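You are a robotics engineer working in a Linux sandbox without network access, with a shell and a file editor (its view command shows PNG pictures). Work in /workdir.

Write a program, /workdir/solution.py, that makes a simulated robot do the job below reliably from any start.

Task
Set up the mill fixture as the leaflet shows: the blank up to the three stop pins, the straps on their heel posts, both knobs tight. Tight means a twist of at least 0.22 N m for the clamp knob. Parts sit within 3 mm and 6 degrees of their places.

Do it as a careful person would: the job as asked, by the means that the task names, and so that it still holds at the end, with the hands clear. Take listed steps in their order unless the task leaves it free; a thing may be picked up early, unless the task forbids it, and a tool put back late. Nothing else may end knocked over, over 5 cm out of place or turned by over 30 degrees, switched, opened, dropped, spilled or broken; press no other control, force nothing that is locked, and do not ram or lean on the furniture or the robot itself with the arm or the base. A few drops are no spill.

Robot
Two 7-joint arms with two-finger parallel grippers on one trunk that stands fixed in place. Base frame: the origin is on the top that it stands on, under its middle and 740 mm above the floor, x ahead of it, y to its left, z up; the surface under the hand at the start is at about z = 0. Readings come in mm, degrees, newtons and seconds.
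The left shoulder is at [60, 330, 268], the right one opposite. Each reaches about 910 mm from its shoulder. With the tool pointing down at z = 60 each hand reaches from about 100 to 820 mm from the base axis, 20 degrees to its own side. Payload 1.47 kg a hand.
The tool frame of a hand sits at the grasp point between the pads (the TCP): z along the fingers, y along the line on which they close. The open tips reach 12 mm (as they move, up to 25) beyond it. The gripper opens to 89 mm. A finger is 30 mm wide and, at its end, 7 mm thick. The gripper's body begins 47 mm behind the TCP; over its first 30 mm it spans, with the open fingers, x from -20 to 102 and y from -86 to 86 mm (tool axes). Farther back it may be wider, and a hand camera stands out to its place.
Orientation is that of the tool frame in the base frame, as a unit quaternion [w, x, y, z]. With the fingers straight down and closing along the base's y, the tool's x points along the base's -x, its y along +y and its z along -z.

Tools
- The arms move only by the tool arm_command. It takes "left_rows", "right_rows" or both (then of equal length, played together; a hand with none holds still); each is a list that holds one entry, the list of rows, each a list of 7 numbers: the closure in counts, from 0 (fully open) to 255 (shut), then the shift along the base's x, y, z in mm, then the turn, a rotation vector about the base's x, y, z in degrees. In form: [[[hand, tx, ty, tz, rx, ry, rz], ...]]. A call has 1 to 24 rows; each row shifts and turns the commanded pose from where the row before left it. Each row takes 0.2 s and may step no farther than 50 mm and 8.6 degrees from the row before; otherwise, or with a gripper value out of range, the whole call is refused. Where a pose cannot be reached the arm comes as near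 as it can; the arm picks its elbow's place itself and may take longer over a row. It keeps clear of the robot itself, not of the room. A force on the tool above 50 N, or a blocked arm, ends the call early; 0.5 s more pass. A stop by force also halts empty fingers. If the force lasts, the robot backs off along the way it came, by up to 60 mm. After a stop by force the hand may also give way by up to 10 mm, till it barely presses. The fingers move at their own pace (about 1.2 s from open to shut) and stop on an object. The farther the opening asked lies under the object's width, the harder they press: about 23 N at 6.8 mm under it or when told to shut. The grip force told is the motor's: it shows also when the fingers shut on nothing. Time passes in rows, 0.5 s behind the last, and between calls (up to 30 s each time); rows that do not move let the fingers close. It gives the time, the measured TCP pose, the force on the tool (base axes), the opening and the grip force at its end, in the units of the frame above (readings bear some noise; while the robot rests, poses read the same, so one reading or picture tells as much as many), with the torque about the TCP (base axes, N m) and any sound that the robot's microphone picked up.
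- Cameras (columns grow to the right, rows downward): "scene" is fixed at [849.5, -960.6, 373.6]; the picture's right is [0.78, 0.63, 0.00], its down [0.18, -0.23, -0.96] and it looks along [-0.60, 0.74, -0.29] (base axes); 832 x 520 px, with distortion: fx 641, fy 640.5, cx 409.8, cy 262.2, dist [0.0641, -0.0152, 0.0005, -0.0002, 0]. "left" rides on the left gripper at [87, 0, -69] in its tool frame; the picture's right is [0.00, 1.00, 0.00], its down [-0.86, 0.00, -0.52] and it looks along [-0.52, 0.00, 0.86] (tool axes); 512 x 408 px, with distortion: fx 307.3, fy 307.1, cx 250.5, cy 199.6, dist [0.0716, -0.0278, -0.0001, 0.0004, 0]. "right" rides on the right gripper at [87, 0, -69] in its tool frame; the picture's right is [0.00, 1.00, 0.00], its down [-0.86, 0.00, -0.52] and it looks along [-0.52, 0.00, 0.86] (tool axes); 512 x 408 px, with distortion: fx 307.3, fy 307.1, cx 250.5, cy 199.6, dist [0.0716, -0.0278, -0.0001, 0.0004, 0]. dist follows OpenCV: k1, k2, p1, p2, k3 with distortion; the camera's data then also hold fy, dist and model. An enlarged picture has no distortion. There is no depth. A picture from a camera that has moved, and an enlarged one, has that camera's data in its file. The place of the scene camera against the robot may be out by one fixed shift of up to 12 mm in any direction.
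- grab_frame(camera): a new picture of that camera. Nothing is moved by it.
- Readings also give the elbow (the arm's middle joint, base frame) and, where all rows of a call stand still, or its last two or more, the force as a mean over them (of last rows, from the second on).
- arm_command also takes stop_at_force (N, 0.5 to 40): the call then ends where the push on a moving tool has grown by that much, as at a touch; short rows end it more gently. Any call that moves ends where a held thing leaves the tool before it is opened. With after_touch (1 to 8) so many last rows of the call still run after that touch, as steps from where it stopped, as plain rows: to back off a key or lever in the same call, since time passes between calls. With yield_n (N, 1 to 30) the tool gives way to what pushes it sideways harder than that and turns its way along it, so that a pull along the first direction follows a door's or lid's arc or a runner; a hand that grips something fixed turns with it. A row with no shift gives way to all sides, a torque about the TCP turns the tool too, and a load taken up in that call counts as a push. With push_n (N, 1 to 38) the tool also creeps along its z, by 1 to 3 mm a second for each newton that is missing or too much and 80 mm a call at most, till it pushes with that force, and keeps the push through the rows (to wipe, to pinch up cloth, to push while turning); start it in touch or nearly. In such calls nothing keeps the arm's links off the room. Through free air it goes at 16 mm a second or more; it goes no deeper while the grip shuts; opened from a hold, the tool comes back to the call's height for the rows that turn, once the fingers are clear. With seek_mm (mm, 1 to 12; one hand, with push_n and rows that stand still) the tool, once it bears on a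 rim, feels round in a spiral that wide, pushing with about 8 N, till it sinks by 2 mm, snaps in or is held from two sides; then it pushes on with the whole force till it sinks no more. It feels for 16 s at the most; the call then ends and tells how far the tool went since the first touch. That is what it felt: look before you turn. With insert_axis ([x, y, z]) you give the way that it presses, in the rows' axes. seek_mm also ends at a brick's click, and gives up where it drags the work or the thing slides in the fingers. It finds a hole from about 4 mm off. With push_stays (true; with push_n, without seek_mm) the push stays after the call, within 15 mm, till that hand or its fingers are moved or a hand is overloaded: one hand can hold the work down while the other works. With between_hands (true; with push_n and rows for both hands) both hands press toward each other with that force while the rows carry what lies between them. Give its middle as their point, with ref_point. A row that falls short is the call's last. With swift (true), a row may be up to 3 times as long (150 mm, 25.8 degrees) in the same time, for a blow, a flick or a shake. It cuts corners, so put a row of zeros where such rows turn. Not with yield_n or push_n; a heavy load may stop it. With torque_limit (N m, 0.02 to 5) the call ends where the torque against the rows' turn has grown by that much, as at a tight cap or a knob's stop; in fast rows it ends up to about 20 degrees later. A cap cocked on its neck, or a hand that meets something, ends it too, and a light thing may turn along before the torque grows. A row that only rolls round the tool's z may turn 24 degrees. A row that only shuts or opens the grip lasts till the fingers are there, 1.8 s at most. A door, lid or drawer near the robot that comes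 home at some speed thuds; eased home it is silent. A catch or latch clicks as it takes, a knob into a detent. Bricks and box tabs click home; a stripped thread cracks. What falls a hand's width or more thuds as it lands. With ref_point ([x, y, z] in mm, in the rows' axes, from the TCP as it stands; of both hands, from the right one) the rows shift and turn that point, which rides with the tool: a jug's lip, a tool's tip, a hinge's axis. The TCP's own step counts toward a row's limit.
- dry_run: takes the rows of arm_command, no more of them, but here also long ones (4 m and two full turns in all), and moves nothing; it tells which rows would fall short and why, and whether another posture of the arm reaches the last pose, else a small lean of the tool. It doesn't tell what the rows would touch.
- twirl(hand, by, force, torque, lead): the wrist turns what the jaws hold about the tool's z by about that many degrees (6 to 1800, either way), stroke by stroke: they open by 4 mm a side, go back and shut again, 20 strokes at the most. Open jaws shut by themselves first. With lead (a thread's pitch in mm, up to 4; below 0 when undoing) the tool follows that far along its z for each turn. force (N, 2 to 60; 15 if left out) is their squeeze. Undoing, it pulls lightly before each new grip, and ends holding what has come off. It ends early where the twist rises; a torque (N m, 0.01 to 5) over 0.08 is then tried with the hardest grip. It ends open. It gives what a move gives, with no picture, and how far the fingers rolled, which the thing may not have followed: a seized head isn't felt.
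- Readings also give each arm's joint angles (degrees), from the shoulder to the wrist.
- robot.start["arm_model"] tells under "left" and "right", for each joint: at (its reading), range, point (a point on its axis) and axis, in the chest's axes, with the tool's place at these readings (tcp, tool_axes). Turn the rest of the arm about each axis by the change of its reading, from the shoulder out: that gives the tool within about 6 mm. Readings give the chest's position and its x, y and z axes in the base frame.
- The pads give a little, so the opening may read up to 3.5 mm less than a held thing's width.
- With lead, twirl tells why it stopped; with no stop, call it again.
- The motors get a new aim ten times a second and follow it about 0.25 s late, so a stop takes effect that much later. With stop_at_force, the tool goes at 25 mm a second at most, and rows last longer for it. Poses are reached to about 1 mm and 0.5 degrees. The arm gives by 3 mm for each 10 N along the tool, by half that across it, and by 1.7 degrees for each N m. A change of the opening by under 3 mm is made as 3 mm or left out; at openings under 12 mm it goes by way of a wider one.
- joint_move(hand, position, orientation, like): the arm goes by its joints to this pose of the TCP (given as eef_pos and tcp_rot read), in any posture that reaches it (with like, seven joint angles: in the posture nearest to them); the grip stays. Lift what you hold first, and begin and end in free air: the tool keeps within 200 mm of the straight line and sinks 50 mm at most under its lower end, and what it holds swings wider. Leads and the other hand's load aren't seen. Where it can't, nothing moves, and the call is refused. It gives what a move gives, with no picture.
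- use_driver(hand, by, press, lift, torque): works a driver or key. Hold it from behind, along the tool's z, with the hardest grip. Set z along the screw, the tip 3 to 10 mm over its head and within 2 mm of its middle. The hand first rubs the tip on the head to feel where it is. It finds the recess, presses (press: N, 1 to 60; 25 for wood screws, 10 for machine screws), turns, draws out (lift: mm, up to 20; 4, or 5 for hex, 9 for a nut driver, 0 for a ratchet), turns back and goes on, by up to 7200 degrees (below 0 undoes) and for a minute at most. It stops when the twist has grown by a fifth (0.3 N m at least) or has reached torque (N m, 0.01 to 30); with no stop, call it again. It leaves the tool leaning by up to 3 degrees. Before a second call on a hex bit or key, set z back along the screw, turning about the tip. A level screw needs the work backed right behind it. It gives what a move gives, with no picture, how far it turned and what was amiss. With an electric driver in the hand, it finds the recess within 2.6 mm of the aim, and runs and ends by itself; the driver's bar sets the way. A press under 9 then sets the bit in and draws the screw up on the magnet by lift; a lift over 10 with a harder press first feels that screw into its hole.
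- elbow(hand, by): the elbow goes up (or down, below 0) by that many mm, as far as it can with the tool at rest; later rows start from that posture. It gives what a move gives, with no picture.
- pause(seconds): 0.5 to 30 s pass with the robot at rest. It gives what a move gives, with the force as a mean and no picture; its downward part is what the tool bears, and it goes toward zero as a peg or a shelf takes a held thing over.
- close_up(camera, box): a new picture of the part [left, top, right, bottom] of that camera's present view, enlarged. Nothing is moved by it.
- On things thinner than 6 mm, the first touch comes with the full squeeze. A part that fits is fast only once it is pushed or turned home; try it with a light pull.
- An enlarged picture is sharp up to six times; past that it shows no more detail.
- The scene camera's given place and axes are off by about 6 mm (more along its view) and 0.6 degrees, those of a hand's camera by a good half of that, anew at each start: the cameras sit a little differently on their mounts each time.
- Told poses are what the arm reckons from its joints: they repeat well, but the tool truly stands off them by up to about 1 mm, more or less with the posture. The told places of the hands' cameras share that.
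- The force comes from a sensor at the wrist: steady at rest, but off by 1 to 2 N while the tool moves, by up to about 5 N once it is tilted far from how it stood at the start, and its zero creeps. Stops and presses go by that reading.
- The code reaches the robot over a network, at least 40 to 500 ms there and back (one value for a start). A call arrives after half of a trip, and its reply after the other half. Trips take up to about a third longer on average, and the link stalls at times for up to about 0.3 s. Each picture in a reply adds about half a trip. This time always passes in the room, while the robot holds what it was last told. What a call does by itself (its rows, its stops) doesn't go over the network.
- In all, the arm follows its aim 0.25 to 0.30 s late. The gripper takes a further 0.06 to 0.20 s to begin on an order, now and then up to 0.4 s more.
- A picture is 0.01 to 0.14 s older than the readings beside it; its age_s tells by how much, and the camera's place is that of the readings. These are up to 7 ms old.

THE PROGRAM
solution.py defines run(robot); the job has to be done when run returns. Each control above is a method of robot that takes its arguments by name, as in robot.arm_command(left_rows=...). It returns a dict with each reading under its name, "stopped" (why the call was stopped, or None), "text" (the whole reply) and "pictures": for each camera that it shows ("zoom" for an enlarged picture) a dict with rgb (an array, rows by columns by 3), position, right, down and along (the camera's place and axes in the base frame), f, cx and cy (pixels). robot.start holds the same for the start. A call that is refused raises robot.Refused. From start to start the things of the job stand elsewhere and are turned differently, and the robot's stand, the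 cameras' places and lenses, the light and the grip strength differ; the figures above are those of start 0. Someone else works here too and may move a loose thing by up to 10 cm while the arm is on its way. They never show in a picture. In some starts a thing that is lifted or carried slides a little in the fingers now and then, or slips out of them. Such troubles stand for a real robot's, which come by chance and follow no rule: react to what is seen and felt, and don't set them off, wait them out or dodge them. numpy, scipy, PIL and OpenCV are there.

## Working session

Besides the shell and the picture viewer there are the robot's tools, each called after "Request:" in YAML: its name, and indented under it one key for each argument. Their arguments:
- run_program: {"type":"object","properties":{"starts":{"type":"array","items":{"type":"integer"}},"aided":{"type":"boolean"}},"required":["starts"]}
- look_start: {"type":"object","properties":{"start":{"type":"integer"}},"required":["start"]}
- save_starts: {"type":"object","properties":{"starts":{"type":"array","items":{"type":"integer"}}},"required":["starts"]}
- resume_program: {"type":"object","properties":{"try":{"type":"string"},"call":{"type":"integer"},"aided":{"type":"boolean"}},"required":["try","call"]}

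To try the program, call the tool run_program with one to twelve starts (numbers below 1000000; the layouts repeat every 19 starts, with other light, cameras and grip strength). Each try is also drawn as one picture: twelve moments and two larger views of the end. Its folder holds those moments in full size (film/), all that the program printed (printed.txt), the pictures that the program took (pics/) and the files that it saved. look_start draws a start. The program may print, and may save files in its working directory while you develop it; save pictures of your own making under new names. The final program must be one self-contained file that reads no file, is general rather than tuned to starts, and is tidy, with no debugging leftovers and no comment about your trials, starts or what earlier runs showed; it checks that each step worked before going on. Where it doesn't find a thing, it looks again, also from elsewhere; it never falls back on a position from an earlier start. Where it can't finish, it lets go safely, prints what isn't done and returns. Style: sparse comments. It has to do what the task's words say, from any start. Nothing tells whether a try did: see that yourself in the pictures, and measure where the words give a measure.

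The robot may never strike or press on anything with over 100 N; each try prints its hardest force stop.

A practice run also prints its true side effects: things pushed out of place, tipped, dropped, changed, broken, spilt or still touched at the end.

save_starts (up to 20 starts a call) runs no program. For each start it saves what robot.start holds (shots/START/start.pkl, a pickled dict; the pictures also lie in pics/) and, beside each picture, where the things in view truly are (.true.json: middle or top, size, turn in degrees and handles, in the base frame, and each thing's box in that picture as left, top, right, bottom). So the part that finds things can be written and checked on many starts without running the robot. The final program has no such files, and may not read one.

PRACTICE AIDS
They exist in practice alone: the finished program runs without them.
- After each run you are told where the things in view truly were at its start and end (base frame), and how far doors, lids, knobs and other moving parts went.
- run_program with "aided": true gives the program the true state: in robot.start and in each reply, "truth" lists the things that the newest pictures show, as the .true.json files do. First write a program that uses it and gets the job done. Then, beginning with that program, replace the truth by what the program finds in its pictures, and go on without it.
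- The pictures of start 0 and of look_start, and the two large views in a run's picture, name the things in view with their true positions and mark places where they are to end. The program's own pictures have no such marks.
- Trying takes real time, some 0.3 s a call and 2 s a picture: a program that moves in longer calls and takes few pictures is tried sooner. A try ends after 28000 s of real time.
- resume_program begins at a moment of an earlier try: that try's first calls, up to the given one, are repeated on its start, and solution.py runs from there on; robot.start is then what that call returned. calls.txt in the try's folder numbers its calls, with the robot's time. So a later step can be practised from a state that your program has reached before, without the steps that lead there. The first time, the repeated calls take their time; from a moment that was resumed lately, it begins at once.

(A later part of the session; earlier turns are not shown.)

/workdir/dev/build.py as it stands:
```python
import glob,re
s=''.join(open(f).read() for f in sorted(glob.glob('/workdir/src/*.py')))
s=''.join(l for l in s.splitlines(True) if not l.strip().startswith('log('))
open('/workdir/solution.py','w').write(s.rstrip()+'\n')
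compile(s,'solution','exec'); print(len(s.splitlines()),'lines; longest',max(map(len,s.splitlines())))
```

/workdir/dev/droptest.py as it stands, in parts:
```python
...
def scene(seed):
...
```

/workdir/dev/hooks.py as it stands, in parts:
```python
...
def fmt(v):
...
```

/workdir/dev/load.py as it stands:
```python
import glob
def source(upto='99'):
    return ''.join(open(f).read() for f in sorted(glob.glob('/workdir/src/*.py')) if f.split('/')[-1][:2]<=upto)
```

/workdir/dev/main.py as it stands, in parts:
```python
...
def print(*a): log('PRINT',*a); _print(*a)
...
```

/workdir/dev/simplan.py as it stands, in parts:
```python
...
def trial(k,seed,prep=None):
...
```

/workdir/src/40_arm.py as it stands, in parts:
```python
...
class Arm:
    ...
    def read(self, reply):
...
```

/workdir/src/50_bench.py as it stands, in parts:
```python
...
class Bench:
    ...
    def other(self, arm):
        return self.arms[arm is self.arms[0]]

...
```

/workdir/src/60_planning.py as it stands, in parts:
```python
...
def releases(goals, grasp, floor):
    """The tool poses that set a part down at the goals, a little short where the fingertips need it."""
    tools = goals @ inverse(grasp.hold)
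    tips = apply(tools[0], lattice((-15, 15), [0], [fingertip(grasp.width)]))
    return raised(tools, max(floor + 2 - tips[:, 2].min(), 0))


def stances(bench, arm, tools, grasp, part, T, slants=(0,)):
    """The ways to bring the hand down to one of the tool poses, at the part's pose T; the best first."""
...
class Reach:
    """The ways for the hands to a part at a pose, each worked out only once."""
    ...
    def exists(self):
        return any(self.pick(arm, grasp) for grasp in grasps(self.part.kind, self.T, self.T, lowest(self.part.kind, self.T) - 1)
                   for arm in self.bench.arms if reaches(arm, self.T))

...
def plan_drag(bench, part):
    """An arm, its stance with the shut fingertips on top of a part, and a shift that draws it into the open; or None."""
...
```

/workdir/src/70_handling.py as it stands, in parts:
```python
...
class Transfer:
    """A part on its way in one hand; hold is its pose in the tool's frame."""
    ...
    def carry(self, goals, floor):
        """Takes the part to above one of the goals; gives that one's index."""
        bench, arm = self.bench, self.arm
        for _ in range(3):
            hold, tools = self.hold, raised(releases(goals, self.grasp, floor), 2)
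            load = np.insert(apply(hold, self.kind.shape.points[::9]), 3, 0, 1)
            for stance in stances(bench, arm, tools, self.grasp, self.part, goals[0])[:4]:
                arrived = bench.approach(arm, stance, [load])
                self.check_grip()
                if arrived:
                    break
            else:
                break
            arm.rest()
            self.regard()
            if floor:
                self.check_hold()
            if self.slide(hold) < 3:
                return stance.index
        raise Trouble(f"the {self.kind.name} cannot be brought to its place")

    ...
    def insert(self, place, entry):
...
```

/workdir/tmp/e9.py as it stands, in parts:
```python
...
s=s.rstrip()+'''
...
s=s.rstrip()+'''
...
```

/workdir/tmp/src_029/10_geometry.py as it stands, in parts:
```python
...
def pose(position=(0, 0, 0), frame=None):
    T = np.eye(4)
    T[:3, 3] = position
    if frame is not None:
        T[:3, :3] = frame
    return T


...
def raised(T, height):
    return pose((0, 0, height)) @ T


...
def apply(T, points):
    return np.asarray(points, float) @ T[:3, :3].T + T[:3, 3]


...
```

```bash
cd /workdir; cat src/80_job.py; cat dev/simplan.py dev/droptest.py dev/quick.py dev/hooks.py
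```

```text
# ---------------------------------------------------------------- the job

PITCH = 1.25
TWIST = 0.32


class Job:
    def __init__(self, robot):
        self.bench = Bench(robot)
        self.mishaps = Trouble, robot.Refused
        self.transfer = None
        self.done = set()
        self.drags = 0

    def seated(self, shape):
        return [part for part in self.bench.parts if part.seat and part.kind.shape is shape]

    def choose(self, kind, places):
        """The best transfer of a loose part to one of the places, or else a step towards it."""
        bench = self.bench
        bench.search([kind])
        loose = [Reach(bench, part, part.T) for part in bench.parts if part.kind is kind and not part.seat]
        standing = [reach for reach in loose if upright(reach.T) and not overturned(reach.T)]
        goals = bench.plate @ places
        plans = list(filter(None, (reach.plan(goals, bench.deck, 170) for reach in standing)))
        if plans:
            return min(plans, key=lambda plan: plan.cost)
        for plan in chain((plan_detour(reach, goals) for reach in loose),
                          (reach.plan(goals, bench.deck) for reach in standing),
                          (plan_clearing(bench, reach.part) for reach in loose)):
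            if plan:
                return plan
        if self.drags < 5 and any(drag(bench, reach.part) for reach in loose):
            self.drags += 1
        elif bench.surveys < 3:
            bench.take_stock()
        else:
            raise Stuck(f"the {kind.name} cannot be taken where it lies" if loose else f"no {kind.name} was found")
        return self.choose(kind, places)

    def bring(self, seat):
        """Brings a part to the seat and gives it, or None if it has only come a step nearer."""
        for strap in self.seated(STRAP) if seat is BLANK_SEAT else ():
            self.done.discard(strap.seat.name)
            strap.seat = None
        places = alike(seat.kind, seat.start @ seat.T)
        plan = self.choose(seat.kind, places)
        transfer = self.transfer = Transfer(self.bench, plan)
        arm, part = plan.arm, plan.part
        transfer.take(plan.pick, plan.place)
        if not plan.floor:
            return transfer.set_down(plan.goals)
        try:
            transfer.insert(places[transfer.carry(plan.goals, plan.floor)], seat.entry)
        except Trouble as trouble:
            if transfer.held or seat is BLANK_SEAT or apart(part.T, plan.goals[0]) > 40:
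                raise
            print(f"{seat.name}: {trouble}, and may have fallen into its place")
            self.bench.parts.append(part)
            part.seat = seat
            self.is_home(arm, part, 15)
        else:
            if seat.kind.shape is KNOB:
                arm.roll(min(160 - arm.joints[6], 80), transfer.T[:3, 3], -1.2)
            transfer.let_go()
            part.seat = seat
        self.bench.tried.clear()
        return part

    def is_home(self, arm, part, slack):
        """Whether a part stands at its seat; a doubt is settled from other sides. It is forgotten if it is not seen."""
        bench, kind, shape = self.bench, part.kind, part.kind.shape
        middle = apply(bench.plate @ part.seat.T, shape.middle)
        yaws = range(0, 72, 4) if shape is KNOB else [0] if kind.turns is ANY else range(-24, 25, 2)
        shifts = disc(20, 0.8) if shape is BLANK else np.outer(np.arange(-2, 14, 0.5), Z)
        free = (2, 2, 0, 0, 0, 2) if shape is BLANK else (0.4, 0.4, 2, 1, 1, 2 * (kind.turns is not ANY))
        fits = []
        for _ in chain([None], bench.circle(arm, middle, 4)):
            view = bench.refit_plate(arm, middle, max(shape.radius + 12, 40))
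            home = bench.plate @ part.seat.T
            screens = bench.screens(view, middle, shape.radius + 10, part)
            T, quality = locate(view, shape, [home @ spin(Z, yaw) for yaw in yaws], shifts, free, screens)
            log('offset', part.seat.name, fmt(inverse(home) @ T), quality)
            if quality > 0.55:
                fits.append((norm(T[:3, 3] - home[:3, 3]), T))
                if fits[0][0] < slack or len(fits) == 3:
                    break
        if not fits:
            bench.forget(part)
            raise Trouble(f"the {kind.name} is not seen in its place")
        miss, part.T = sorted(fits, key=lambda fit: fit[0])[(len(fits) - 1) // 2]
        return miss < slack

    def station(self, tools, width, part):
        """Brings an open hand down to one of the tool poses on the plate; gives its arm and that pose."""
        bench = self.bench
        options = [(arm, stance) for arm in bench.arms
                   for stance in stances(bench, arm, bench.plate @ tools, Grasp(0, None, width, width + GAP), part, part.T)]
        for arm, stance in sorted(options, key=lambda option: option[1].cost + option[0].effort(option[1].posture) / 8)[:4]:
            arm.withdraw()
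            arm.grip(width)
            if bench.approach(arm, stance) and arm.move(raised(stance.tool, 25), still=2, stop_at_force=7):
                bench.refit_plate(arm, part.middle, 60)
                if arm.move(bench.plate @ tools[stance.index], still=2, stop_at_force=7):
                    return arm, bench.plate @ tools[stance.index]
        raise Trouble(f"the hand found no way to the {part.kind.name}")

    def push_home(self, blank):
        """Pushes the blank with one pad up to the side pins, and draws it along them to the end pin."""
        span = 76
        at = (5, span / 2 - 38, DECK + 8 + fingertip(span))
        arm, _ = self.station(np.array([pose(at, tool_frame(yaw)) for yaw in (0, 180)]), span, blank)
        along, across = self.bench.plate[:3, :2].T
        arm.shift(24 * across, step=1.5, stop_at_force=5)
        arm.shift(3 * across)
        log('pushed', fmt(inverse(self.bench.plate) @ arm.tool), arm.force @ self.bench.plate[:3, :3])
        arm.shift(-13 * along, step=1)
        log('drawn', fmt(inverse(self.bench.plate) @ arm.tool), arm.force @ self.bench.plate[:3, :3])
        arm.shift(1.5 * along - 8 * across, step=3, still=2)
        if not self.is_home(arm, blank, 1.5):
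            raise Trouble("the blank is not up to the pins")

    def tighten(self, knob):
        """Runs the knob down, in strokes that the wrist has room for, till it takes the twist."""
        bench, span = self.bench, 50
        tools = np.array([pose(knob.seat.T[:3, 3] + 36 * Z, tool_frame(yaw)) for yaw in ANY])
        arm, tool = self.station(tools, span, knob)
        rolls = np.arange(-160, 161, 10)
        balls = hand_balls(span + 8)
        room = arm.chain.clearance(arm.joints + np.outer(rolls - arm.joints[6], np.eye(7)[6]), balls[balls[:, 3] > 15],
                                   bench.fixed(arm) + bench.other(arm).solids)
        first = max(rolls[(room < 8) & (rolls < arm.joints[6])], default=-160) + 10
        stroke = float(min(rolls[(room < 8) & (rolls > arm.joints[6])], default=160) - 10 - first)
        log('stroke', first, stroke)
        for _ in range(int(3600 / max(stroke, 60))):
            arm.move(pose(tool[:3, 3], tool_frame(heading(arm.tool) + 180)))
            arm.roll(first - arm.joints[6], tool[:3, 3])
            arm.hone(pose(tool[:3, 3], tool_frame(heading(arm.tool) + 180)))
            tight = arm.twirl(stroke, PITCH, TWIST)
            log(fmt(inverse(bench.plate) @ arm.tool), arm.joints)
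            if tight:
                break
        if not (self.is_home(arm, knob, 1.8) and tight):
            raise Trouble("the knob is not down tight")

    def fill(self, seat):
        """One go at a seat; tells whether its part now sits as it should."""
        there = next((part for part in self.bench.parts if part.seat is seat), None)
        part = there or self.bring(seat)
        if not part:
            return False
        try:
            if seat.kind.shape is KNOB:
                self.tighten(part)
            elif seat is BLANK_SEAT:
                if not (there and self.is_home(self.transfer.arm, part, 1.5)):
                    self.push_home(part)
            elif not self.is_home(self.transfer.arm, part, 2.5):
                raise Trouble(f"the {part.kind.name} is not home")
        except Trouble:
            part.seat = seat if seat.kind.shape is KNOB else None
            raise
        part.T = self.bench.plate @ seat.T
        return True

    def clear(self):
        """Leaves both hands empty and raised."""
        transfer = self.transfer
        for way_out in [Transfer.put_aside] * 4 + [Transfer.abandon]:
            if transfer and transfer.held:
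                try:
                    transfer.withdraw()
                    way_out(transfer)
                except self.mishaps as trouble:
                    print(trouble)
        for arm in self.bench.arms:
            arm.withdraw()

    def work(self):
        bench = self.bench
        bench.get_bearings()
        for arm in bench.arms[::-1]:
            bench.calibrate(arm)
        bench.take_stock()
        self.assemble()

    def assemble(self):
        """Fills the seats in order. Till it is clamped, the blank is checked again after whatever may have shifted it."""
        goes = Counter()
        while len(self.done) < len(SEATS):
            seat = next(seat for seat in SEATS if seat.name not in self.done)
            if goes[seat.name] >= 16:
                raise Stuck(f"gave up on the {seat.name}")
            doubt = False
            try:
                if self.fill(seat):
                    self.done.add(seat.name)
                    doubt = seat.name == "strap 2"
            except self.mishaps as trouble:
                print(f"{seat.name}: {trouble}")
                doubt = True
            finally:
                self.clear()
            goes[seat.name] += seat.name not in self.done
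            if doubt and not self.seated(KNOB):
                self.done.discard(BLANK_SEAT.name)
        for arm in self.bench.arms:
            arm.shift(max(200 - arm.tool[2, 3], 0) * Z)


def run(robot):
    job = Job(robot)
    try:
        job.work()
    except (Stuck, *job.mishaps) as trouble:
        print(trouble)
    left = [seat.name for seat in SEATS if seat.name not in job.done]
    print("Not done: " + ", ".join(left) if left else "The fixture is set up.")
# offline kinematic stand-in for the robot: tests planning and routing only
exec(open('/workdir/dev/offline.py').read()); exec(open('/workdir/dev/hooks.py').read())
NAMES={'stop pin':'pin','heel post':'post','aluminium blank':'blank','strap clamp':'strap','height puck':'puck','clamp knob':'knob','pin rack':'rack'}
class Fake:
    class Refused(Exception): pass
    def __init__(s,k):
        s.start=pickle.load(open(f'/workdir/shots/{k%19}/start.pkl','rb')); s.q={a:PARK.copy() for a in ('left','right')}; s.w={a:OPEN for a in s.q}
        s.ch={a:Chain(s.start['arm_model'][a],np.array(s.start['chest position'],float)) for a in s.q}; s.start.update(s.reply()); s.worst=(99,''); s.n=0; s.swing=0
    def reply(s,text=''):
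        r={'stopped':None,'text':text}
        for a in s.q:
            T=s.ch[a].forward(s.q[a])[0][0]
            r.update({a+'_eef_pos':T[:3,3],a+'_tcp_rot':np.roll(Rotation.from_matrix(T[:3,:3]).as_quat(),1),a+'_joint angles':s.q[a].copy(),a+'_gripper_width':s.w[a],a+'_wrist_force':np.zeros(3),a+'_moment':np.zeros(3)})
        return r
    def check(s,a,q,what):
        b=s.bench; arm=b.arms[a=='right']; o=b.other(arm); o.width=s.w[o.side]; balls=hand_balls(s.w[a])
        g=s.ch[a].gaps(q,balls[balls[:,3]>10],b.furniture()[:-3]+o.solids)
        if g.min()<s.worst[0]: s.worst=(round(g.min()),what,int(g.min(0).argmin()))
    def joint_move(s,hand,like,**k):
        s.check(hand,np.linspace(s.q[hand],like,12),'joint'); s.swing+=np.abs(s.q[hand]-like)[:6].max(); s.q[hand]=np.array(like); s.n+=1; return s.reply()
    def pause(s,**k): return s.reply()
    def arm_command(s,**k):
        a='left' if 'left_rows' in k else 'right'; rows=np.array(k[a+'_rows'][0]); s.w[a]=OPEN-rows[-1,0]*.3495 if rows[-1,0]<250 else s.job.transfer.width
        if np.abs(rows[:,1:]).max()>0:
            T=s.ch[a].forward(s.q[a])[0][0]; d=rows[:,1:].sum(0); G=pose(T[:3,3]+d[:3],Rotation.from_rotvec(d[3:],degrees=True).as_matrix()@T[:3,:3])
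            q,ok=s.ch[a].solve(G[None],s.q[a][None],12); s.check(a,q,'line'); s.q[a]=q[0]
        return s.reply()
def layout(k):
    d=sorted(x for x in glob.glob('/workdir/runs/*/bench.pkl') if int(x.split('start')[1].split('/')[0].split('_')[0])%19==k%19)[-1]
    P,L,le,parts=pickle.load(open(d,'rb')); parts=[Part(KIND[n],T) for n,T in parts if norm(T[:2,3])>40]
    for p in parts:
        if abs(lowest(p.kind,p.T))<4: p.T=raised(p.T,-lowest(p.kind,p.T) if not upright(p.T) else -p.T[2,3])
    for t in truth(k):
        n=NAMES.get(t['name'])
        if n and sum(p.kind.name==n for p in parts)<KIND[n].count and all(norm(p.middle[:2]-t['centre'][:2])>20 for p in parts if p.kind.name==n): parts.append(Part(KIND[n],flat(*t['centre'][:2],t['yaw'],9 if n in('pin','post') and t['centre'][2]>23.5 else 0)))
    return P,L,parts
def sight(s,tool): return tool
Transfer.sight=sight; Transfer.regard=lambda s,resting=False:(s.check_grip(),0)[1]
Arm.look=lambda s,*a,**k:None; Bench.refit_plate=lambda s,*a:None; Job.is_home=lambda s,a,p,k:True; Arm.twirl=lambda s,*a:True
Arm.hone=lambda s,g:s.move(g); Transfer.press=lambda s,goal,floor,force=6:(s.arm.move(releases(goal[None],s.grasp,floor)[0]),s.check_grip(),0)[2]
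Bench.search=lambda s,*a:None; Bench.take_stock=lambda s:setattr(s,"surveys",9)
def shake(b,rng,share,far=100):
    for p in b.parts:
        if p.kind.pinches and rng.random()<share:
            for _ in range(50):
                T=pose(turn(Z,rng.uniform(0,360))@X*rng.uniform(.5*far,far))@pose(p.middle)@spin(Z,rng.uniform(-20,20))@pose(-p.middle)@p.T
                if nearest(b.things(p)+b.fixed(b.arms[0])+b.arms[0].chain.column,apply(T,p.kind.shape.points)).min()>8: p.T=T; break
def fill(job,seat):
    for _ in range(16):
        try:
            if job.fill(seat): return
        except Trouble as e: print(e)
        finally: job.clear()
    raise Stuck('gave up')
def trial(k,seed,prep=None):
    r=Fake(k); job=r.job=Job(r); b=r.bench=job.bench; b.plate,b.leaflet,b.parts=layout(k); notes=[]
    if prep: prep(b,np.random.default_rng(seed*100+k))
    elif seed: shake(b,np.random.default_rng(seed*100+k),0.7)
    globals()['print']=lambda *a:notes.append(str(a[0])); ch=job.choose
    def choose(kind,places):
        p=ch(kind,places)
        if not p.floor or p.cost>95: notes.append(f'{p.part.kind.name}:{"" if p.floor else "aside"}{p.cost:.0f}')
        return p
    job.choose=choose; t0=time.time()
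    for seat in SEATS:
        try: fill(job,seat)
        except Stuck as e:
            loose=[p for p in b.parts if p.kind is seat.kind and not p.seat]
            notes.append(f'STUCK {e} '+' '.join(fmt(p) for p in loose))
            if loose: loose[0].seat=seat; loose[0].T=b.plate@seat.T
    _b.print(k,seed,'t%.0f'%(time.time()-t0),'swing %.0f'%r.swing,r.worst,'; '.join(dict.fromkeys(notes)),flush=True); return job
if __name__=='__main__' and len(sys.argv)>2:
    for seed in eval(sys.argv[2]):
        for k in eval(sys.argv[1]): trial(k,seed)
import sys; _argv=sys.argv; sys.argv=sys.argv[:1]
exec(open('/workdir/dev/simplan.py').read())
def scene(seed):
    rng=np.random.default_rng(seed); k=seed%19
    r=Fake(k); job=r.job=Job(r); b=r.bench=job.bench; b.plate,b.leaflet,b.parts=layout(k)
    n=rng.integers(len(SEATS))
    for seat in SEATS[:n]:
        p=next(p for p in b.parts if p.kind is seat.kind and not p.seat); p.seat=seat; p.T=b.plate@seat.T
    seat=SEATS[n]; kind=seat.kind; same=[p for p in b.parts if p.kind is kind and not p.seat]; p=same[0]
    for q in same[1:]: q.kind=kind._replace(pinches=[])
    ways={'knob':[LYING]*4+[turn(Y,-54.5)]*3+[OVER,OVER,UP],'blank':[UP,ON_EDGE],'strap':[UP]*5+[ON_EDGE]}.get(kind.name,[LYING])
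    way=ways[rng.integers(len(ways))]; rest=rests(kind.shape,(way,[0]))[0]
    solids=b.things(p)+b.fixed(b.arms[0])+b.arms[0].chain.column
    pts=np.vstack([kind.shape.points[::3],kind.shape.middle]); gap=lambda T:nearest(solids,apply(T,pts)).min()
    tops=[PLATE.solids[0].at(b.plate)]+[q.solids[0] for q in b.parts if q.kind.name=='rack' or q.kind.name=='blank' and q.seat]
    for _ in range(1000):
        at=p.middle+rng.uniform(0,1)*((b.plate@seat.T)[:3,3]-p.middle)+rng.normal(0,15,3); yaw=rng.uniform(0,360)
        z=max([t.T[2,3]+t.half[2] for t in tops if t.distance(np.r_[at[:2],t.T[2,3]])<-3],default=0)
        if z and rng.random()<.5: continue
        T=flat(*at[:2],yaw,z)@rest
        if gap(raised(T,.3))>0: break
    where='top%.0f'%z if z else 'free'
    if not z:
        d=turn(Z,yaw)@Y
        for _ in range(int(rng.uniform(0,250 if way is LYING else 80))):
            if gap(pose(d)@T)<.2:
                where='touch'; m=apply(T,kind.shape.middle)
                if rng.random()<.6:
                    s=min(solids,key=lambda s:s.distance(apply(T,pts)).min()); g=np.array([s.distance(m+e)-s.distance(m-e) for e in (X,Y)]+[0]); g/=norm(g)
                    T2=flat(*(m+20*g)[:2],np.degrees(np.arctan2(g[1],g[0]))+rng.choice((90,-90)))@rest
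                    if gap(T2)>.2:
                        for _ in range(60):
                            if gap(pose(-.5*g)@T2)>.2: T2=pose(-.5*g)@T2
                        T=T2; where='along'
                break
            T=pose(d)@T
    p.T=T; near=min(solids,key=lambda s:s.distance(apply(raised(T,1.5),pts)).min())
    return r,job,b,seat,p,where+' near %s %.0f'%(near.half.round().astype(int).tolist(),near.distance(apply(raised(T,1.5),pts)).min())
def one(seed):
    r,job,b,seat,p,where=scene(seed); notes=[]; ch=job.choose; T0=p.T
    if apply(inverse(b.plate),p.middle)[1]<-400: return
    globals()['print']=lambda *a:notes.append(str(a[0]))
    def choose(kind,places):
        q=ch(kind,places); notes.append(f'{q.part.kind.name}:{"" if q.floor else "aside"}{q.cost:.0f}'); return q
    job.choose=choose; t0=time.time(); res='ok'
    try: fill(job,seat)
    except Stuck as e: res='FAIL'; notes.append(str(e))
    _b.print(seed,res,seat.name,fmt(T0),where,'t%.0f'%(time.time()-t0),r.worst[0],'; '.join(notes),flush=True)
if len(_argv)>1:
    for seed in eval(_argv[1]): one(seed)
import os,glob
def quick(b):
    k=int(os.getcwd().split('start')[-1])
    f=sorted(glob.glob(f'/workdir/runs/*_start{k}/bench.pkl'))[-1]
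    for arm in b.arms: arm.shift(max(420 - arm.tool[2, 3], 0) * Z)
    for arm in b.arms + b.arms[:1]:
        arm.travel(PARK, b.furniture() + [TABLE] + b.other(arm).solids)
    b.plate,b.leaflet,le,parts=pickle.load(open(f,'rb'))[:4]
    for a,e in zip(b.arms,le): a.lens_error=e; a.look()
    b.parts=[Part(KIND[n],T) for n,T in parts if norm(T[:2,3])>40]
    for p in b.parts:
        if abs(lowest(p.kind,p.T))<4: p.T=raised(p.T,-lowest(p.kind,p.T) if not upright(p.T) else -p.T[2,3])
def restore(b,done):
    k=int(os.getcwd().split('start')[-1].split('_')[0])
    f=sorted(glob.glob(f'/workdir/runs/*_start{k}/bench.pkl'))[-1]
    b.plate,b.leaflet,le,parts=pickle.load(open(f,'rb'))[:4]
    for a,e in zip(b.arms,le): a.lens_error=e; a.opening=a.width; a.look()
    b.parts=[Part(KIND[n],T) for n,T in parts if norm(T[:2,3])>40]
    for seat,at in zip(SEATS,done):
        p=min([p for p in b.parts if p.kind is seat.kind and not p.seat],key=lambda p:norm(p.middle[:2]-at) if at else 0)
        p.T=b.plate@seat.T; p.seat=seat
import time as _t, pickle as _p, functools as _f, builtins as _b
np.set_printoptions(precision=1,suppress=True,linewidth=170)
_log=open('log.txt','w'); _t0=_t.time(); _c0=_t.process_time(); _state={'n':0,'z':0,'t':0}
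def log(*a): _b.print('[%d z%d t%.0f r%.0f]'%(_state['n'],_state['z'],_state['t'],_t.time()-_t0),*a,file=_log,flush=True)
class Spy:
    def __init__(s,r): s._r=r; s.start=r.start; s.Refused=r.Refused
    def __getattr__(s,k):
        f=getattr(s._r,k)
        def g(**kw):
            q0=_state.get('q',[0,0])[kw.get('hand')=='right']
            try: r=f(**kw)
            except s._r.Refused as e:
                _state['n']+=1; log('REFUSED',k,str(e)[:300],np.round(kw.get('position',0)),np.round(kw.get('like',0)),'from',_state.get('q')); raise
            _state['n']+=1; _state['t']=r.get('time',_state['t'])
            if 'left_joint angles' in r: _state['q']=[np.round(r[a+'_joint angles']).astype(int).tolist() for a in ('left','right')]
            if k=='joint_move':
                q=np.array(r[kw['hand']+'_joint angles'])
                if r.get('stopped') or np.abs(q-kw['like']).max()>12: log('  posture',kw['hand'],q.round(),'like',np.round(kw['like']),'from',q0,'other',_state['q'][kw['hand']=='left'])
            if k=='close_up': _state['z']+=1
            if r.get('stopped'): log('  stopped',k,str(r['stopped']).split('; the commanded')[0].replace('the force on the tool changed by as much as was asked','touch')[:200])
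            if k=='twirl' or 'seek_mm' in kw or 'sound' in r['text'] or 'out of reach' in r['text'] or 'fall short' in r['text']:
                log('  text',k,' | '.join(l for l in r['text'].split('\n') if not any(w in l for w in ('eef_pos','tcp_rot','joint angles','elbow:','chest','joints allow','moment:','wrist_force','time:','grasp_force')))[:600])
            return r
        return g
def fmt(v):
    if isinstance(v,np.ndarray) and v.shape==(4,4):
        return '<%.1f %.1f %.1f y%.1f z(%.2f %.2f %.2f)>'%(*v[:3,3],heading(v),*v[:3,2])
    if isinstance(v,np.ndarray): return np.array2string(v,precision=1) if v.size<13 else 'arr%s'%(v.shape,)
    if isinstance(v,Kind): return v.name
    if isinstance(v,Part): return v.kind.name+fmt(v.T)
    if isinstance(v,Arm): return v.side
    if isinstance(v,Seat): return v.name
    if isinstance(v,Stance): return 'st%.0f'%v.cost+fmt(v.tool)
    if isinstance(v,(float,np.floating)): return '%.2f'%v
    if isinstance(v,(tuple,list)): return '('+', '.join(fmt(x) for x in v)+')' if len(v)<8 else 'list%d'%len(v)
    if isinstance(v,(str,int,bool,np.bool_)) or v is None: return str(v)
    return type(v).__name__
def trace(owner,*names):
    for name in names:
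        def wrap(f,name=name):
            @_f.wraps(f)
            def g(*a,**k):
                try: r=f(*a,**k)
                except Trouble as e: log(name,*[fmt(x) for x in a[owner is not None:]],'TROUBLE',e); raise
                log(name,*[fmt(x) for x in a[owner is not None:]],'->',fmt(r)); return r
            return g
        if owner is None: globals()[name]=wrap(globals()[name])
        else: setattr(owner,name,wrap(getattr(owner,name)))
```

```bash
cd /workdir/tmp; (timeout 500 python3 ../dev/simplan.py "[3,11,17]" "[0]" > sp.txt 2>&1 &) ; timeout 500 python3 ../dev/droptest.py "[14,42]" 2>&1 | tail -20; sleep 20; cat sp.txt
```

```text
Traceback (most recent call last):
  File "/workdir/tmp/../dev/droptest.py", line 50, in <module>
    for seed in eval(_argv[1]): one(seed)
                                ~~~^^^^^^
  File "/workdir/tmp/../dev/droptest.py", line 46, in one
    try: fill(job,seat)
         ~~~~^^^^^^^^^^
  File "<string>", line 51, in fill
  File "<string>", line 1768, in fill
  File "<string>", line 1666, in bring
  File "/workdir/tmp/../dev/droptest.py", line 44, in choose
    q=ch(kind,places); notes.append(f'{q.part.kind.name}:{"" if q.floor else "aside"}{q.cost:.0f}'); return q
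  File "<string>", line 1652, in choose
  File "<string>", line 1652, in <genexpr>
  File "<string>", line 1610, in drag
  File "<string>", line 890, in grip
  File "<string>", line 850, in shift
  File "<string>", line 843, in move
  File "<string>", line 23, in arm_command
AttributeError: 'NoneType' object has no attribute 'width'
```

```bash
cd /workdir/tmp; cat > dragtest.py <<'EOF'
import sys; _a=sys.argv; sys.argv=sys.argv[:1]
exec(open('/workdir/dev/droptest.py').read())
for seed in eval(_a[1]):
    r,job,b,seat,p,where=scene(seed); t0=time.time()
    for n in range(4):
        ex=Reach(b,p,p.T).exists()
        if ex: _b.print(seed,where,'reachable after',n,fmt(p)); break
        t0=time.time(); pl=plan_drag(b,p)
        _b.print(seed,where,fmt(p),'drag',pl and (pl[0].side,fmt(pl[1]),pl[1].way.round(2),pl[2].round()),'t%.1f'%(time.time()-t0),flush=True)
        if not pl: break
        p.T=pose(pl[2])@p.T
EOF
timeout 500 python3 dragtest.py "[14,42]" 2>&1 | tail -20; cat sp.txt
```

```text
14 top22 near [100, 30, 11] 2 reachable after 0 pin<145.6 50.2 29.0 y-162.6 z(0.95 0.30 0.00)>
42 touch near [100, 30, 11] 1 pin<582.9 275.1 7.0 y-8.8 z(-0.99 0.15 0.00)> drag ('left', 'st0<560.6 278.9 42.2 y-30.0 z(-0.43 0.25 -0.87)>', array([0., 0., 1.]), array([ 12., -43.,   0.])) t2.2
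42 touch near [100, 30, 11] 1 reachable after 1 pin<594.5 231.6 7.0 y-8.8 z(-0.99 0.15 0.00)>
3 0 t52 swing 1877 (21, 'joint', 4) pin:aside282; pin:aside130; the knob cannot be brought to its place
```

```bash
cd /workdir/tmp; sleep 45; cat sp.txt; cat > dbg3.py <<'EOF'
import sys; _a=sys.argv; sys.argv=sys.argv[:1]
exec(open('/workdir/dev/simplan.py').read())
_c=Transfer.carry
def carry(s,goals,floor):
    try: return _c(s,goals,floor)
    except Trouble:
        for up in (0,1,2):
            tools=raised(releases(goals,s.grasp,floor),up)
            _b.print('fail',up,[(fmt(x),x.posture.round()) for x in stances(s.bench,s.arm,tools,s.grasp,s.part,goals[0])],s.arm.side,s.arm.joints.round(),s.bench.other(s.arm).joints.round())
        raise
Transfer.carry=carry
trial(int(_a[1]),0)
EOF
timeout 500 python3 dbg3.py 3 2>&1 | tail -20
```

```text
3 0 t52 swing 1877 (21, 'joint', 4) pin:aside282; pin:aside130; the knob cannot be brought to its place
11 0 t52 swing 1537 (3, 'line', 2) strap:164
fail 0 [('st10<451.8 256.9 102.0 y44.3 z(-0.00 -0.00 -1.00)>', array([56., 60., -0., 38.,  0., 82., 12.]))] right [ 74.   5.   0. 126.  -0.  49.  -5.] [-120.   12.    0.   78.    0.   90.    0.]
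fail 1 [] right [ 74.   5.   0. 126.  -0.  49.  -5.] [-120.   12.    0.   78.    0.   90.    0.]
fail 2 [] right [ 74.   5.   0. 126.  -0.  49.  -5.] [-120.   12.    0.   78.    0.   90.    0.]
3 0 t52 swing 1877 (21, 'joint', 4) pin:aside282; pin:aside130; the knob cannot be brought to its place
```

```bash
cd /workdir; cat dev/ed.py; python3 - <<'EOF'
import sys; sys.path.insert(0,'dev')
from ed import *
f='/workdir/src/70_handling.py'
s=open(f).read()
old='''            hold, tools = self.hold, raised(releases(goals, self.grasp, floor), 2)
            load = np.insert(apply(hold, self.kind.shape.points[::9]), 3, 0, 1)
            for stance in stances(bench, arm, tools, self.grasp, self.part, goals[0])[:4]:
'''
new='''            hold, tools = self.hold, releases(goals, self.grasp, floor)
            load = np.insert(apply(hold, self.kind.shape.points[::9]), 3, 0, 1)
            ways = (stances(bench, arm, raised(tools, rise), self.grasp, self.part, goals[0]) for rise in (0, 2))
            for stance in next(filter(None, ways), [])[:4]:
'''
assert old in s
open(f,'w').write(s.replace(old,new))
EOF
cat tmp/sp.txt; cd tmp; (timeout 550 python3 ../dev/simplan.py "[3,0,1,2,4,5]" "[0]" > sp.txt 2>&1 &) ; timeout 550 python3 ../dev/simplan.py "[6,7,8,9,10,12]" "[0]" 2>&1 | tail; cat sp.txt
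```

```text
def sub(f,a,b):
    f='/workdir/src/'+f if '/' not in f else f
    s=open(f).read(); assert s.count(a)==1,(f,s.count(a),a); open(f,'w').write(s.replace(a,b))
def between(f,a,b,new):
    f='/workdir/src/'+f if '/' not in f else f
    s=open(f).read(); assert s.count(a)==1,(f,s.count(a),a); i=s.index(a); j=s.index(b,i+1) if b else len(s)
    open(f,'w').write(s[:i]+new+s[j:])
3 0 t52 swing 1877 (21, 'joint', 4) pin:aside282; pin:aside130; the knob cannot be brought to its place
11 0 t52 swing 1537 (3, 'line', 2) strap:164
17 0 t46 swing 2824 (10, 'joint', 14) strap:115
6 0 t38 swing 2096 (5, 'line', 2) 
7 0 t68 swing 2598 (20, 'joint', 4) pin:aside223; pin:aside121; post:aside96
8 0 t45 swing 1585 (21, 'line', 10) knob:110
9 0 t43 swing 1626 (10, 'line', 2) 
10 0 t63 swing 2616 (7, 'line', 2) 
12 0 t59 swing 1828 (19, 'joint', 7) 
3 0 t49 swing 1858 (21, 'joint', 4) pin:aside282; pin:aside130
0 0 t52 swing 2051 (5, 'joint', 6) 
1 0 t41 swing 1734 (7, 'line', 2) 
2 0 t34 swing 1503 (10, 'line', 2) 
4 0 t45 swing 1739 (4, 'line', 2) 
5 0 t48 swing 1199 (21, 'line', 4) 
```

```bash
cd /workdir; python3 dev/build.py; cp solution.py tmp/clean_030.py; echo "exec(open('/workdir/dev/main.py').read())" > solution.py
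```

```text
1830 lines; longest 136
```

Request:
run_program:
  starts: [106,107,112,120]

```text
start 106: the program ran to its end; ended at 1374 s after 712 calls; force stops 0; side effects: none; picture: runs/030_start106/film.png
truly, at the start (base frame, mm): stop pin middle [490.0, 154.0, 16.0], turned 159.0 degrees; stop pin middle [411.0, 130.0, 16.0], turned -68.0 degrees; stop pin middle [398.0, 345.0, 16.0], turned 45.0 degrees; heel post middle [484.0, 394.0, 23.0], turned 58.0 degrees; heel post middle [366.0, 29.0, 23.0], turned -109.0 degrees; aluminium blank middle [339.0, 295.0, 13.0], turned 33.0 degrees; strap clamp middle [121.0, -2.0, 5.0], turned -74.0 degrees; strap clamp middle [51.0, -55.0, 5.0], turned 50.0 degrees; height puck middle [358.0, 387.0, 19.0], turned -12.0 degrees; clamp knob middle [117.0, 97.0, 12.0], turned 125.0 degrees; clamp knob middle [346.0, -42.0, 12.0], turned -24.0 degrees; fixture leaflet middle [520.0, -80.0, 133.0], turned -131.0 degrees; pin rack middle [494.0, 228.0, 11.0], turned -135.0 degrees
truly, at the end (base frame, mm): stop pin middle [309.0, 75.0, 23.0], turned 90.0 degrees; stop pin middle [278.0, 44.0, 23.0], turned -112.0 degrees; stop pin middle [308.0, 113.0, 23.0], turned -90.0 degrees; heel post middle [210.0, 15.0, 30.0], turned -91.0 degrees; heel post middle [339.0, 144.0, 30.0], turned -108.0 degrees; aluminium blank middle [275.0, 79.0, 33.0], turned 45.0 degrees; strap clamp middle [321.0, 126.0, 50.0], turned 46.0 degrees; strap clamp middle [228.0, 32.0, 50.0], turned -135.0 degrees; height puck middle [219.0, 83.0, 23.0], turned -85.0 degrees; clamp knob middle [230.0, 35.0, 66.0], turned 69.0 degrees; clamp knob middle [321.0, 124.0, 66.0], turned -4.0 degrees; fixture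 leaflet middle [520.0, -80.0, 133.0], turned -131.0 degrees; pin rack middle [494.0, 228.0, 11.0], turned -135.0 degrees
strap 2: the strap has slid in the fingers
strap 2: the strap is no longer there
The fixture is set up.

start 107: the program ran to its end; ended at 1492 s after 751 calls; force stops 0; side effects: none; picture: runs/030_start107/film.png
truly, at the start (base frame, mm): stop pin middle [345.0, 304.0, 16.0], turned 24.0 degrees; stop pin middle [402.0, 22.0, 16.0], turned 84.0 degrees; stop pin middle [548.0, 188.0, 16.0], turned 142.0 degrees; heel post middle [315.0, 371.0, 23.0], turned -118.0 degrees; heel post middle [685.0, 163.0, 23.0], turned -174.0 degrees; aluminium blank middle [575.0, 484.0, 13.0], turned -10.0 degrees; strap clamp middle [194.0, -89.0, 5.0], turned 29.0 degrees; strap clamp middle [172.0, -192.0, 5.0], turned -176.0 degrees; height puck middle [459.0, 299.0, 19.0], turned -120.0 degrees; clamp knob middle [244.0, 294.0, 12.0], turned 128.0 degrees; clamp knob middle [148.0, 79.0, 12.0], turned 149.0 degrees; fixture leaflet middle [556.0, -82.0, 133.0], turned -130.0 degrees; pin rack middle [564.0, 298.0, 11.0], turned -135.0 degrees
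truly, at the end (base frame, mm): stop pin middle [349.0, 115.0, 23.0], turned -22.0 degrees; stop pin middle [380.0, 146.0, 23.0], turned 112.0 degrees; stop pin middle [379.0, 184.0, 23.0], turned 22.0 degrees; heel post middle [281.0, 86.0, 30.0], turned -148.0 degrees; heel post middle [409.0, 214.0, 30.0], turned -158.0 degrees; aluminium blank middle [346.0, 150.0, 33.0], turned -135.0 degrees; strap clamp middle [391.0, 196.0, 50.0], turned 45.0 degrees; strap clamp middle [299.0, 103.0, 50.0], turned -135.0 degrees; height puck middle [290.0, 154.0, 23.0], turned -60.0 degrees; clamp knob middle [389.0, 196.0, 66.0], turned 140.0 degrees; clamp knob middle [299.0, 105.0, 66.0], turned 141.0 degrees; pin rack middle [564.0, 298.0, 11.0], turned -135.0 degrees; fixture leaflet middle [556.0, -82.0, 133.0], turned -130.0 degrees
strap 1: the strap has slid in the fingers
strap 2: the strap is no longer there
knob 2: the knob is no longer there
knob 2: the knob has slid in the fingers
The fixture is set up.

start 112: the program ran to its end; ended at 1440 s after 757 calls; force stops 0; side effects: none; picture: runs/030_start112/film.png
truly, at the start (base frame, mm): stop pin middle [436.0, 513.0, 16.0], turned 158.0 degrees; stop pin middle [220.0, 202.0, 16.0], turned -4.0 degrees; stop pin middle [624.0, 351.0, 16.0], turned -47.0 degrees; heel post middle [375.0, 241.0, 23.0], turned 153.0 degrees; heel post middle [632.0, 298.0, 23.0], turned 158.0 degrees; aluminium blank middle [219.0, 271.0, 13.0], turned -131.0 degrees; strap clamp middle [137.0, -112.0, 5.0], turned 30.0 degrees; strap clamp middle [148.0, -271.0, 5.0], turned 43.0 degrees; height puck middle [568.0, 213.0, 19.0], turned 126.0 degrees; clamp knob middle [133.0, 104.0, 12.0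], turned -44.0 degrees; clamp knob middle [137.0, -197.0, 12.0], turned 66.0 degrees; fixture leaflet middle [546.0, -61.0, 133.0], turned -126.0 degrees; pin rack middle [494.0, 228.0, 11.0], turned -135.0 degrees
truly, at the end (base frame, mm): stop pin middle [278.0, 44.0, 23.0], turned 113.0 degrees; stop pin middle [308.0, 113.0, 23.0], turned 143.0 degrees; stop pin middle [309.0, 75.0, 23.0], turned -135.0 degrees; heel post middle [339.0, 144.0, 30.0], turned 136.0 degrees; heel post middle [210.0, 15.0, 30.0], turned -25.0 degrees; aluminium blank middle [275.0, 79.0, 33.0], turned -135.0 degrees; strap clamp middle [321.0, 126.0, 50.0], turned 45.0 degrees; strap clamp middle [228.0, 33.0, 50.0], turned -135.0 degrees; height puck middle [219.0, 84.0, 23.0], turned -160.0 degrees; clamp knob middle [229.0, 33.0, 66.0], turned -74.0 degrees; clamp knob middle [321.0, 124.0, 66.0], turned -10.0 degrees; pin rack middle [494.0, 228.0, 11.0], turned -135.0 degrees; fixture leaflet middle [546.0, -61.0, 133.0], turned -126.0 degrees
heel post 2: the post is not in the fingers
strap 2: the strap has slid in the fingers
the strap cannot be brought to its place
strap 2: the strap is no longer there
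The fixture is set up.

start 120: the program ran to its end; ended at 1899 s after 883 calls; force stops 0; side effects: none; picture: runs/030_start120/film.png
truly, at the start (base frame, mm): stop pin middle [610.0, 244.0, 16.0], turned 158.0 degrees; stop pin middle [537.0, 433.0, 16.0], turned -74.0 degrees; stop pin middle [477.0, 517.0, 16.0], turned 21.0 degrees; heel post middle [505.0, 482.0, 23.0], turned -115.0 degrees; heel post middle [335.0, 559.0, 23.0], turned 120.0 degrees; aluminium blank middle [242.0, 476.0, 13.0], turned 2.0 degrees; strap clamp middle [186.0, 93.0, 5.0], turned 129.0 degrees; strap clamp middle [139.0, -140.0, 5.0], turned 169.0 degrees; height puck middle [697.0, 388.0, 19.0], turned -83.0 degrees; clamp knob middle [229.0, 321.0, 12.0], turned 122.0 degrees; clamp knob middle [90.0, -36.0, 12.0], turned -159.0 degrees; fixture leaflet middle [461.0, 54.0, 133.0], turned -137.0 degrees; pin rack middle [564.0, 369.0, 11.0], turned -135.0 degrees
truly, at the end (base frame, mm): stop pin middle [380.0, 217.0, 23.0], turned 158.0 degrees; stop pin middle [379.0, 254.0, 23.0], turned 135.0 degrees; stop pin middle [349.0, 185.0, 23.0], turned 68.0 degrees; heel post middle [410.0, 285.0, 30.0], turned -85.0 degrees; heel post middle [280.0, 156.0, 30.0], turned -61.0 degrees; aluminium blank middle [346.0, 221.0, 33.0], turned 45.0 degrees; strap clamp middle [392.0, 268.0, 50.0], turned 45.0 degrees; strap clamp middle [298.0, 174.0, 50.0], turned -135.0 degrees; height puck middle [290.0, 224.0, 23.0], turned 36.0 degrees; clamp knob middle [299.0, 176.0, 66.0], turned 138.0 degrees; clamp knob middle [389.0, 265.0, 66.0], turned -153.0 degrees; fixture leaflet middle [461.0, 54.0, 133.0], turned -137.0 degrees; pin rack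 middle [564.0, 369.0, 11.0], turned -135.0 degrees
stop pin 2: the pin is not in the fingers
blank: the blank has slid in the fingers
blank: the blank is not up to the pins
blank: the blank has slid in the fingers
The fixture is set up.
```

```bash
cd /workdir; cat dev/lg.sh dev/brief.sh; for k in 106 107 112 120; do echo == $k; grep -n -E "PRINT|TROUBLE|REFUSED|sound" runs/030_start$k/log.txt | cut -c1-260; done
```

```text
#!/bin/bash
cat /workdir/runs/$1*/log.txt | sed -E 's/z\(([^)]*)\)/(\1)/g; s/-?0\.00\b/0/g; s/(\.[0-9]{2})[0-9]{4,}/\1/g; s/ z[0-9]+ t[0-9]+ r[0-9]+\]/&/' 
#!/bin/bash
/workdir/dev/lg.sh $1 | grep -E "left the tool|DROP|PRINT|search|take |set_down|put_aside|out of reach|above 50|force on" | sed -E 's/ z[0-9]+ t([0-9]+) r[0-9]+\]/ t\1]/; s/\.[0-9]\b//g; s/ -> None//; s/arr\([0-9, ]*\)//' | cut -c1-${2:-170}
== 106
159:[369 z112 t602 r562] REFUSED joint_move it found no way there; nothing moved [230.  30. 129.] [ 74.  -9.   7. 149. 136. -23.  75.] from [[65, -4, 5, 137, 99, 8, 67], [30, 12, 0, 78, 0, 90, 0]]
161:[373 z113 t606 r566] fill strap 2 TROUBLE the strap has slid in the fingers
162:[373 z113 t606 r566] PRINT strap 2: the strap has slid in the fingers
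163:[375 z113 t610 r570] REFUSED joint_move it found no way there; nothing moved [ 197. -143.  218.] [ 74. -10.   5. 143.  95.   8.  61.] from [[74, -9, 7, 149, 135, -23, 77], [59, 12, 1, 78, 0, 90, 0]]
179:[403 z118 t666 r614] take st21<136.2 -105.8 28.5 y-73.7 z(0.07 -0.25 -0.97)> st8<218.4 42.9 65.3 y135.4 z(0.10 -0.11 -0.99)> TROUBLE the strap is no longer there
180:[403 z118 t666 r614] fill strap 2 TROUBLE the strap is no longer there
181:[403 z118 t666 r614] PRINT strap 2: the strap is no longer there
288:[712 z155 t1374 r1238] PRINT The fixture is set up.
== 107
146:[342 z101 t584 r545] fill strap 1 TROUBLE the strap has slid in the fingers
147:[342 z101 t584 r545] PRINT strap 1: the strap has slid in the fingers
175:[398 z112 t676 r626] take st2<171.6 -191.6 27.4 y4.4 z(-0.00 -0.00 -1.00)> st15<297.5 103.4 71.2 y45.3 z(-0.00 -0.00 -1.00)> TROUBLE the strap is no longer there
176:[398 z112 t676 r626] fill strap 2 TROUBLE the strap is no longer there
177:[398 z112 t676 r626] PRINT strap 2: the strap is no longer there
240:[574 z135 t1055 r960] take st0<242.4 293.0 32.3 y92.3 z(0.00 -0.00 -1.00)> st0<388.8 196.4 94.6 y45.4 z(-0.00 -0.00 -1.00)> TROUBLE the knob is no longer there
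241:[574 z135 t1055 r960] fill knob 2 TROUBLE the knob is no longer there
242:[574 z135 t1055 r960] PRINT knob 2: the knob is no longer there
251:[605 z142 t1106 r1003] fill knob 2 TROUBLE the knob has slid in the fingers
252:[605 z142 t1106 r1003] PRINT knob 2: the knob has slid in the fingers
309:[751 z159 t1492 r1336] PRINT The fixture is set up.
== 112
125:[312 z96 t477 r442] take st0<631.4 297.6 42.0 y-0.0 z(-0.00 0.00 -1.00)> st16<208.8 15.6 49.0 y-135.7 z(0.00 0.00 -1.00)> TROUBLE the post is not in the fingers
126:[312 z96 t477 r442] fill heel post 2 TROUBLE the post is not in the fingers
127:[312 z96 t477 r442] PRINT heel post 2: the post is not in the fingers
186:[451 z125 t712 r652] fill strap 2 TROUBLE the strap has slid in the fingers
187:[451 z125 t712 r652] PRINT strap 2: the strap has slid in the fingers
189:[454 z126 t716 r658] set_down arr(24, 4, 4) TROUBLE the strap cannot be brought to its place
190:[454 z126 t716 r658] put_aside TROUBLE the strap cannot be brought to its place
191:[454 z126 t716 r658] PRINT the strap cannot be brought to its place
203:[474 z129 t756 r701] take st3<357.9 -11.1 43.5 y-149.8 z(0.22 0.13 -0.97)> st3<368.2 -9.3 31.0 y179.9 z(-0.46 0.00 -0.89)> TROUBLE the strap is no longer there
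204:[474 z129 t756 r701] fill strap 2 TROUBLE the strap is no longer there
205:[474 z129 t756 r701] PRINT strap 2: the strap is no longer there
309:[757 z163 t1440 r1324] PRINT The fixture is set up.
== 120
68:[152 z62 t281 r273] fill stop pin 2 TROUBLE the pin is not in the fingers
69:[152 z62 t281 r273] PRINT stop pin 2: the pin is not in the fingers
123:[293 z89 t560 r512] fill blank TROUBLE the blank has slid in the fingers
124:[293 z89 t560 r512] PRINT blank: the blank has slid in the fingers
125:[299 z89 t577 r533] REFUSED joint_move it found no way there; nothing moved [-336.   -8.  342.] [144. -11.   6. 123. 136. -13. -40.] from [[134, -25, 7, 121, 103, 33, -68], [30, 12, 0, 78, 0, 90, 0]]
129:[315 z90 t615 r574] REFUSED joint_move it found no way there; nothing moved [ 167. -102.  269.] [  63.  -19.   -2.  141. -124.  -15.   31.] from [[38, -26, 4, 150, -79, 17, 4], [30, 12, 0, 78, 0, 90, 0]]
161:[394 z103 t772 r715] fill blank TROUBLE the blank is not up to the pins
162:[394 z103 t772 r715] PRINT blank: the blank is not up to the pins
171:[419 z107 t818 r758] fill blank TROUBLE the blank has slid in the fingers
172:[419 z107 t818 r758] PRINT blank: the blank has slid in the fingers
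173:[421 z107 t824 r766] REFUSED joint_move it found no way there; nothing moved [152. 228. 815.] [ 92. -71.   3. 109. 134. -26. -57.] from [[69, -34, 6, 125, 136, -38, -53], [32, 12, -2, 78, 1, 90, 0]]
341:[883 z169 t1899 r1694] PRINT The fixture is set up.
```

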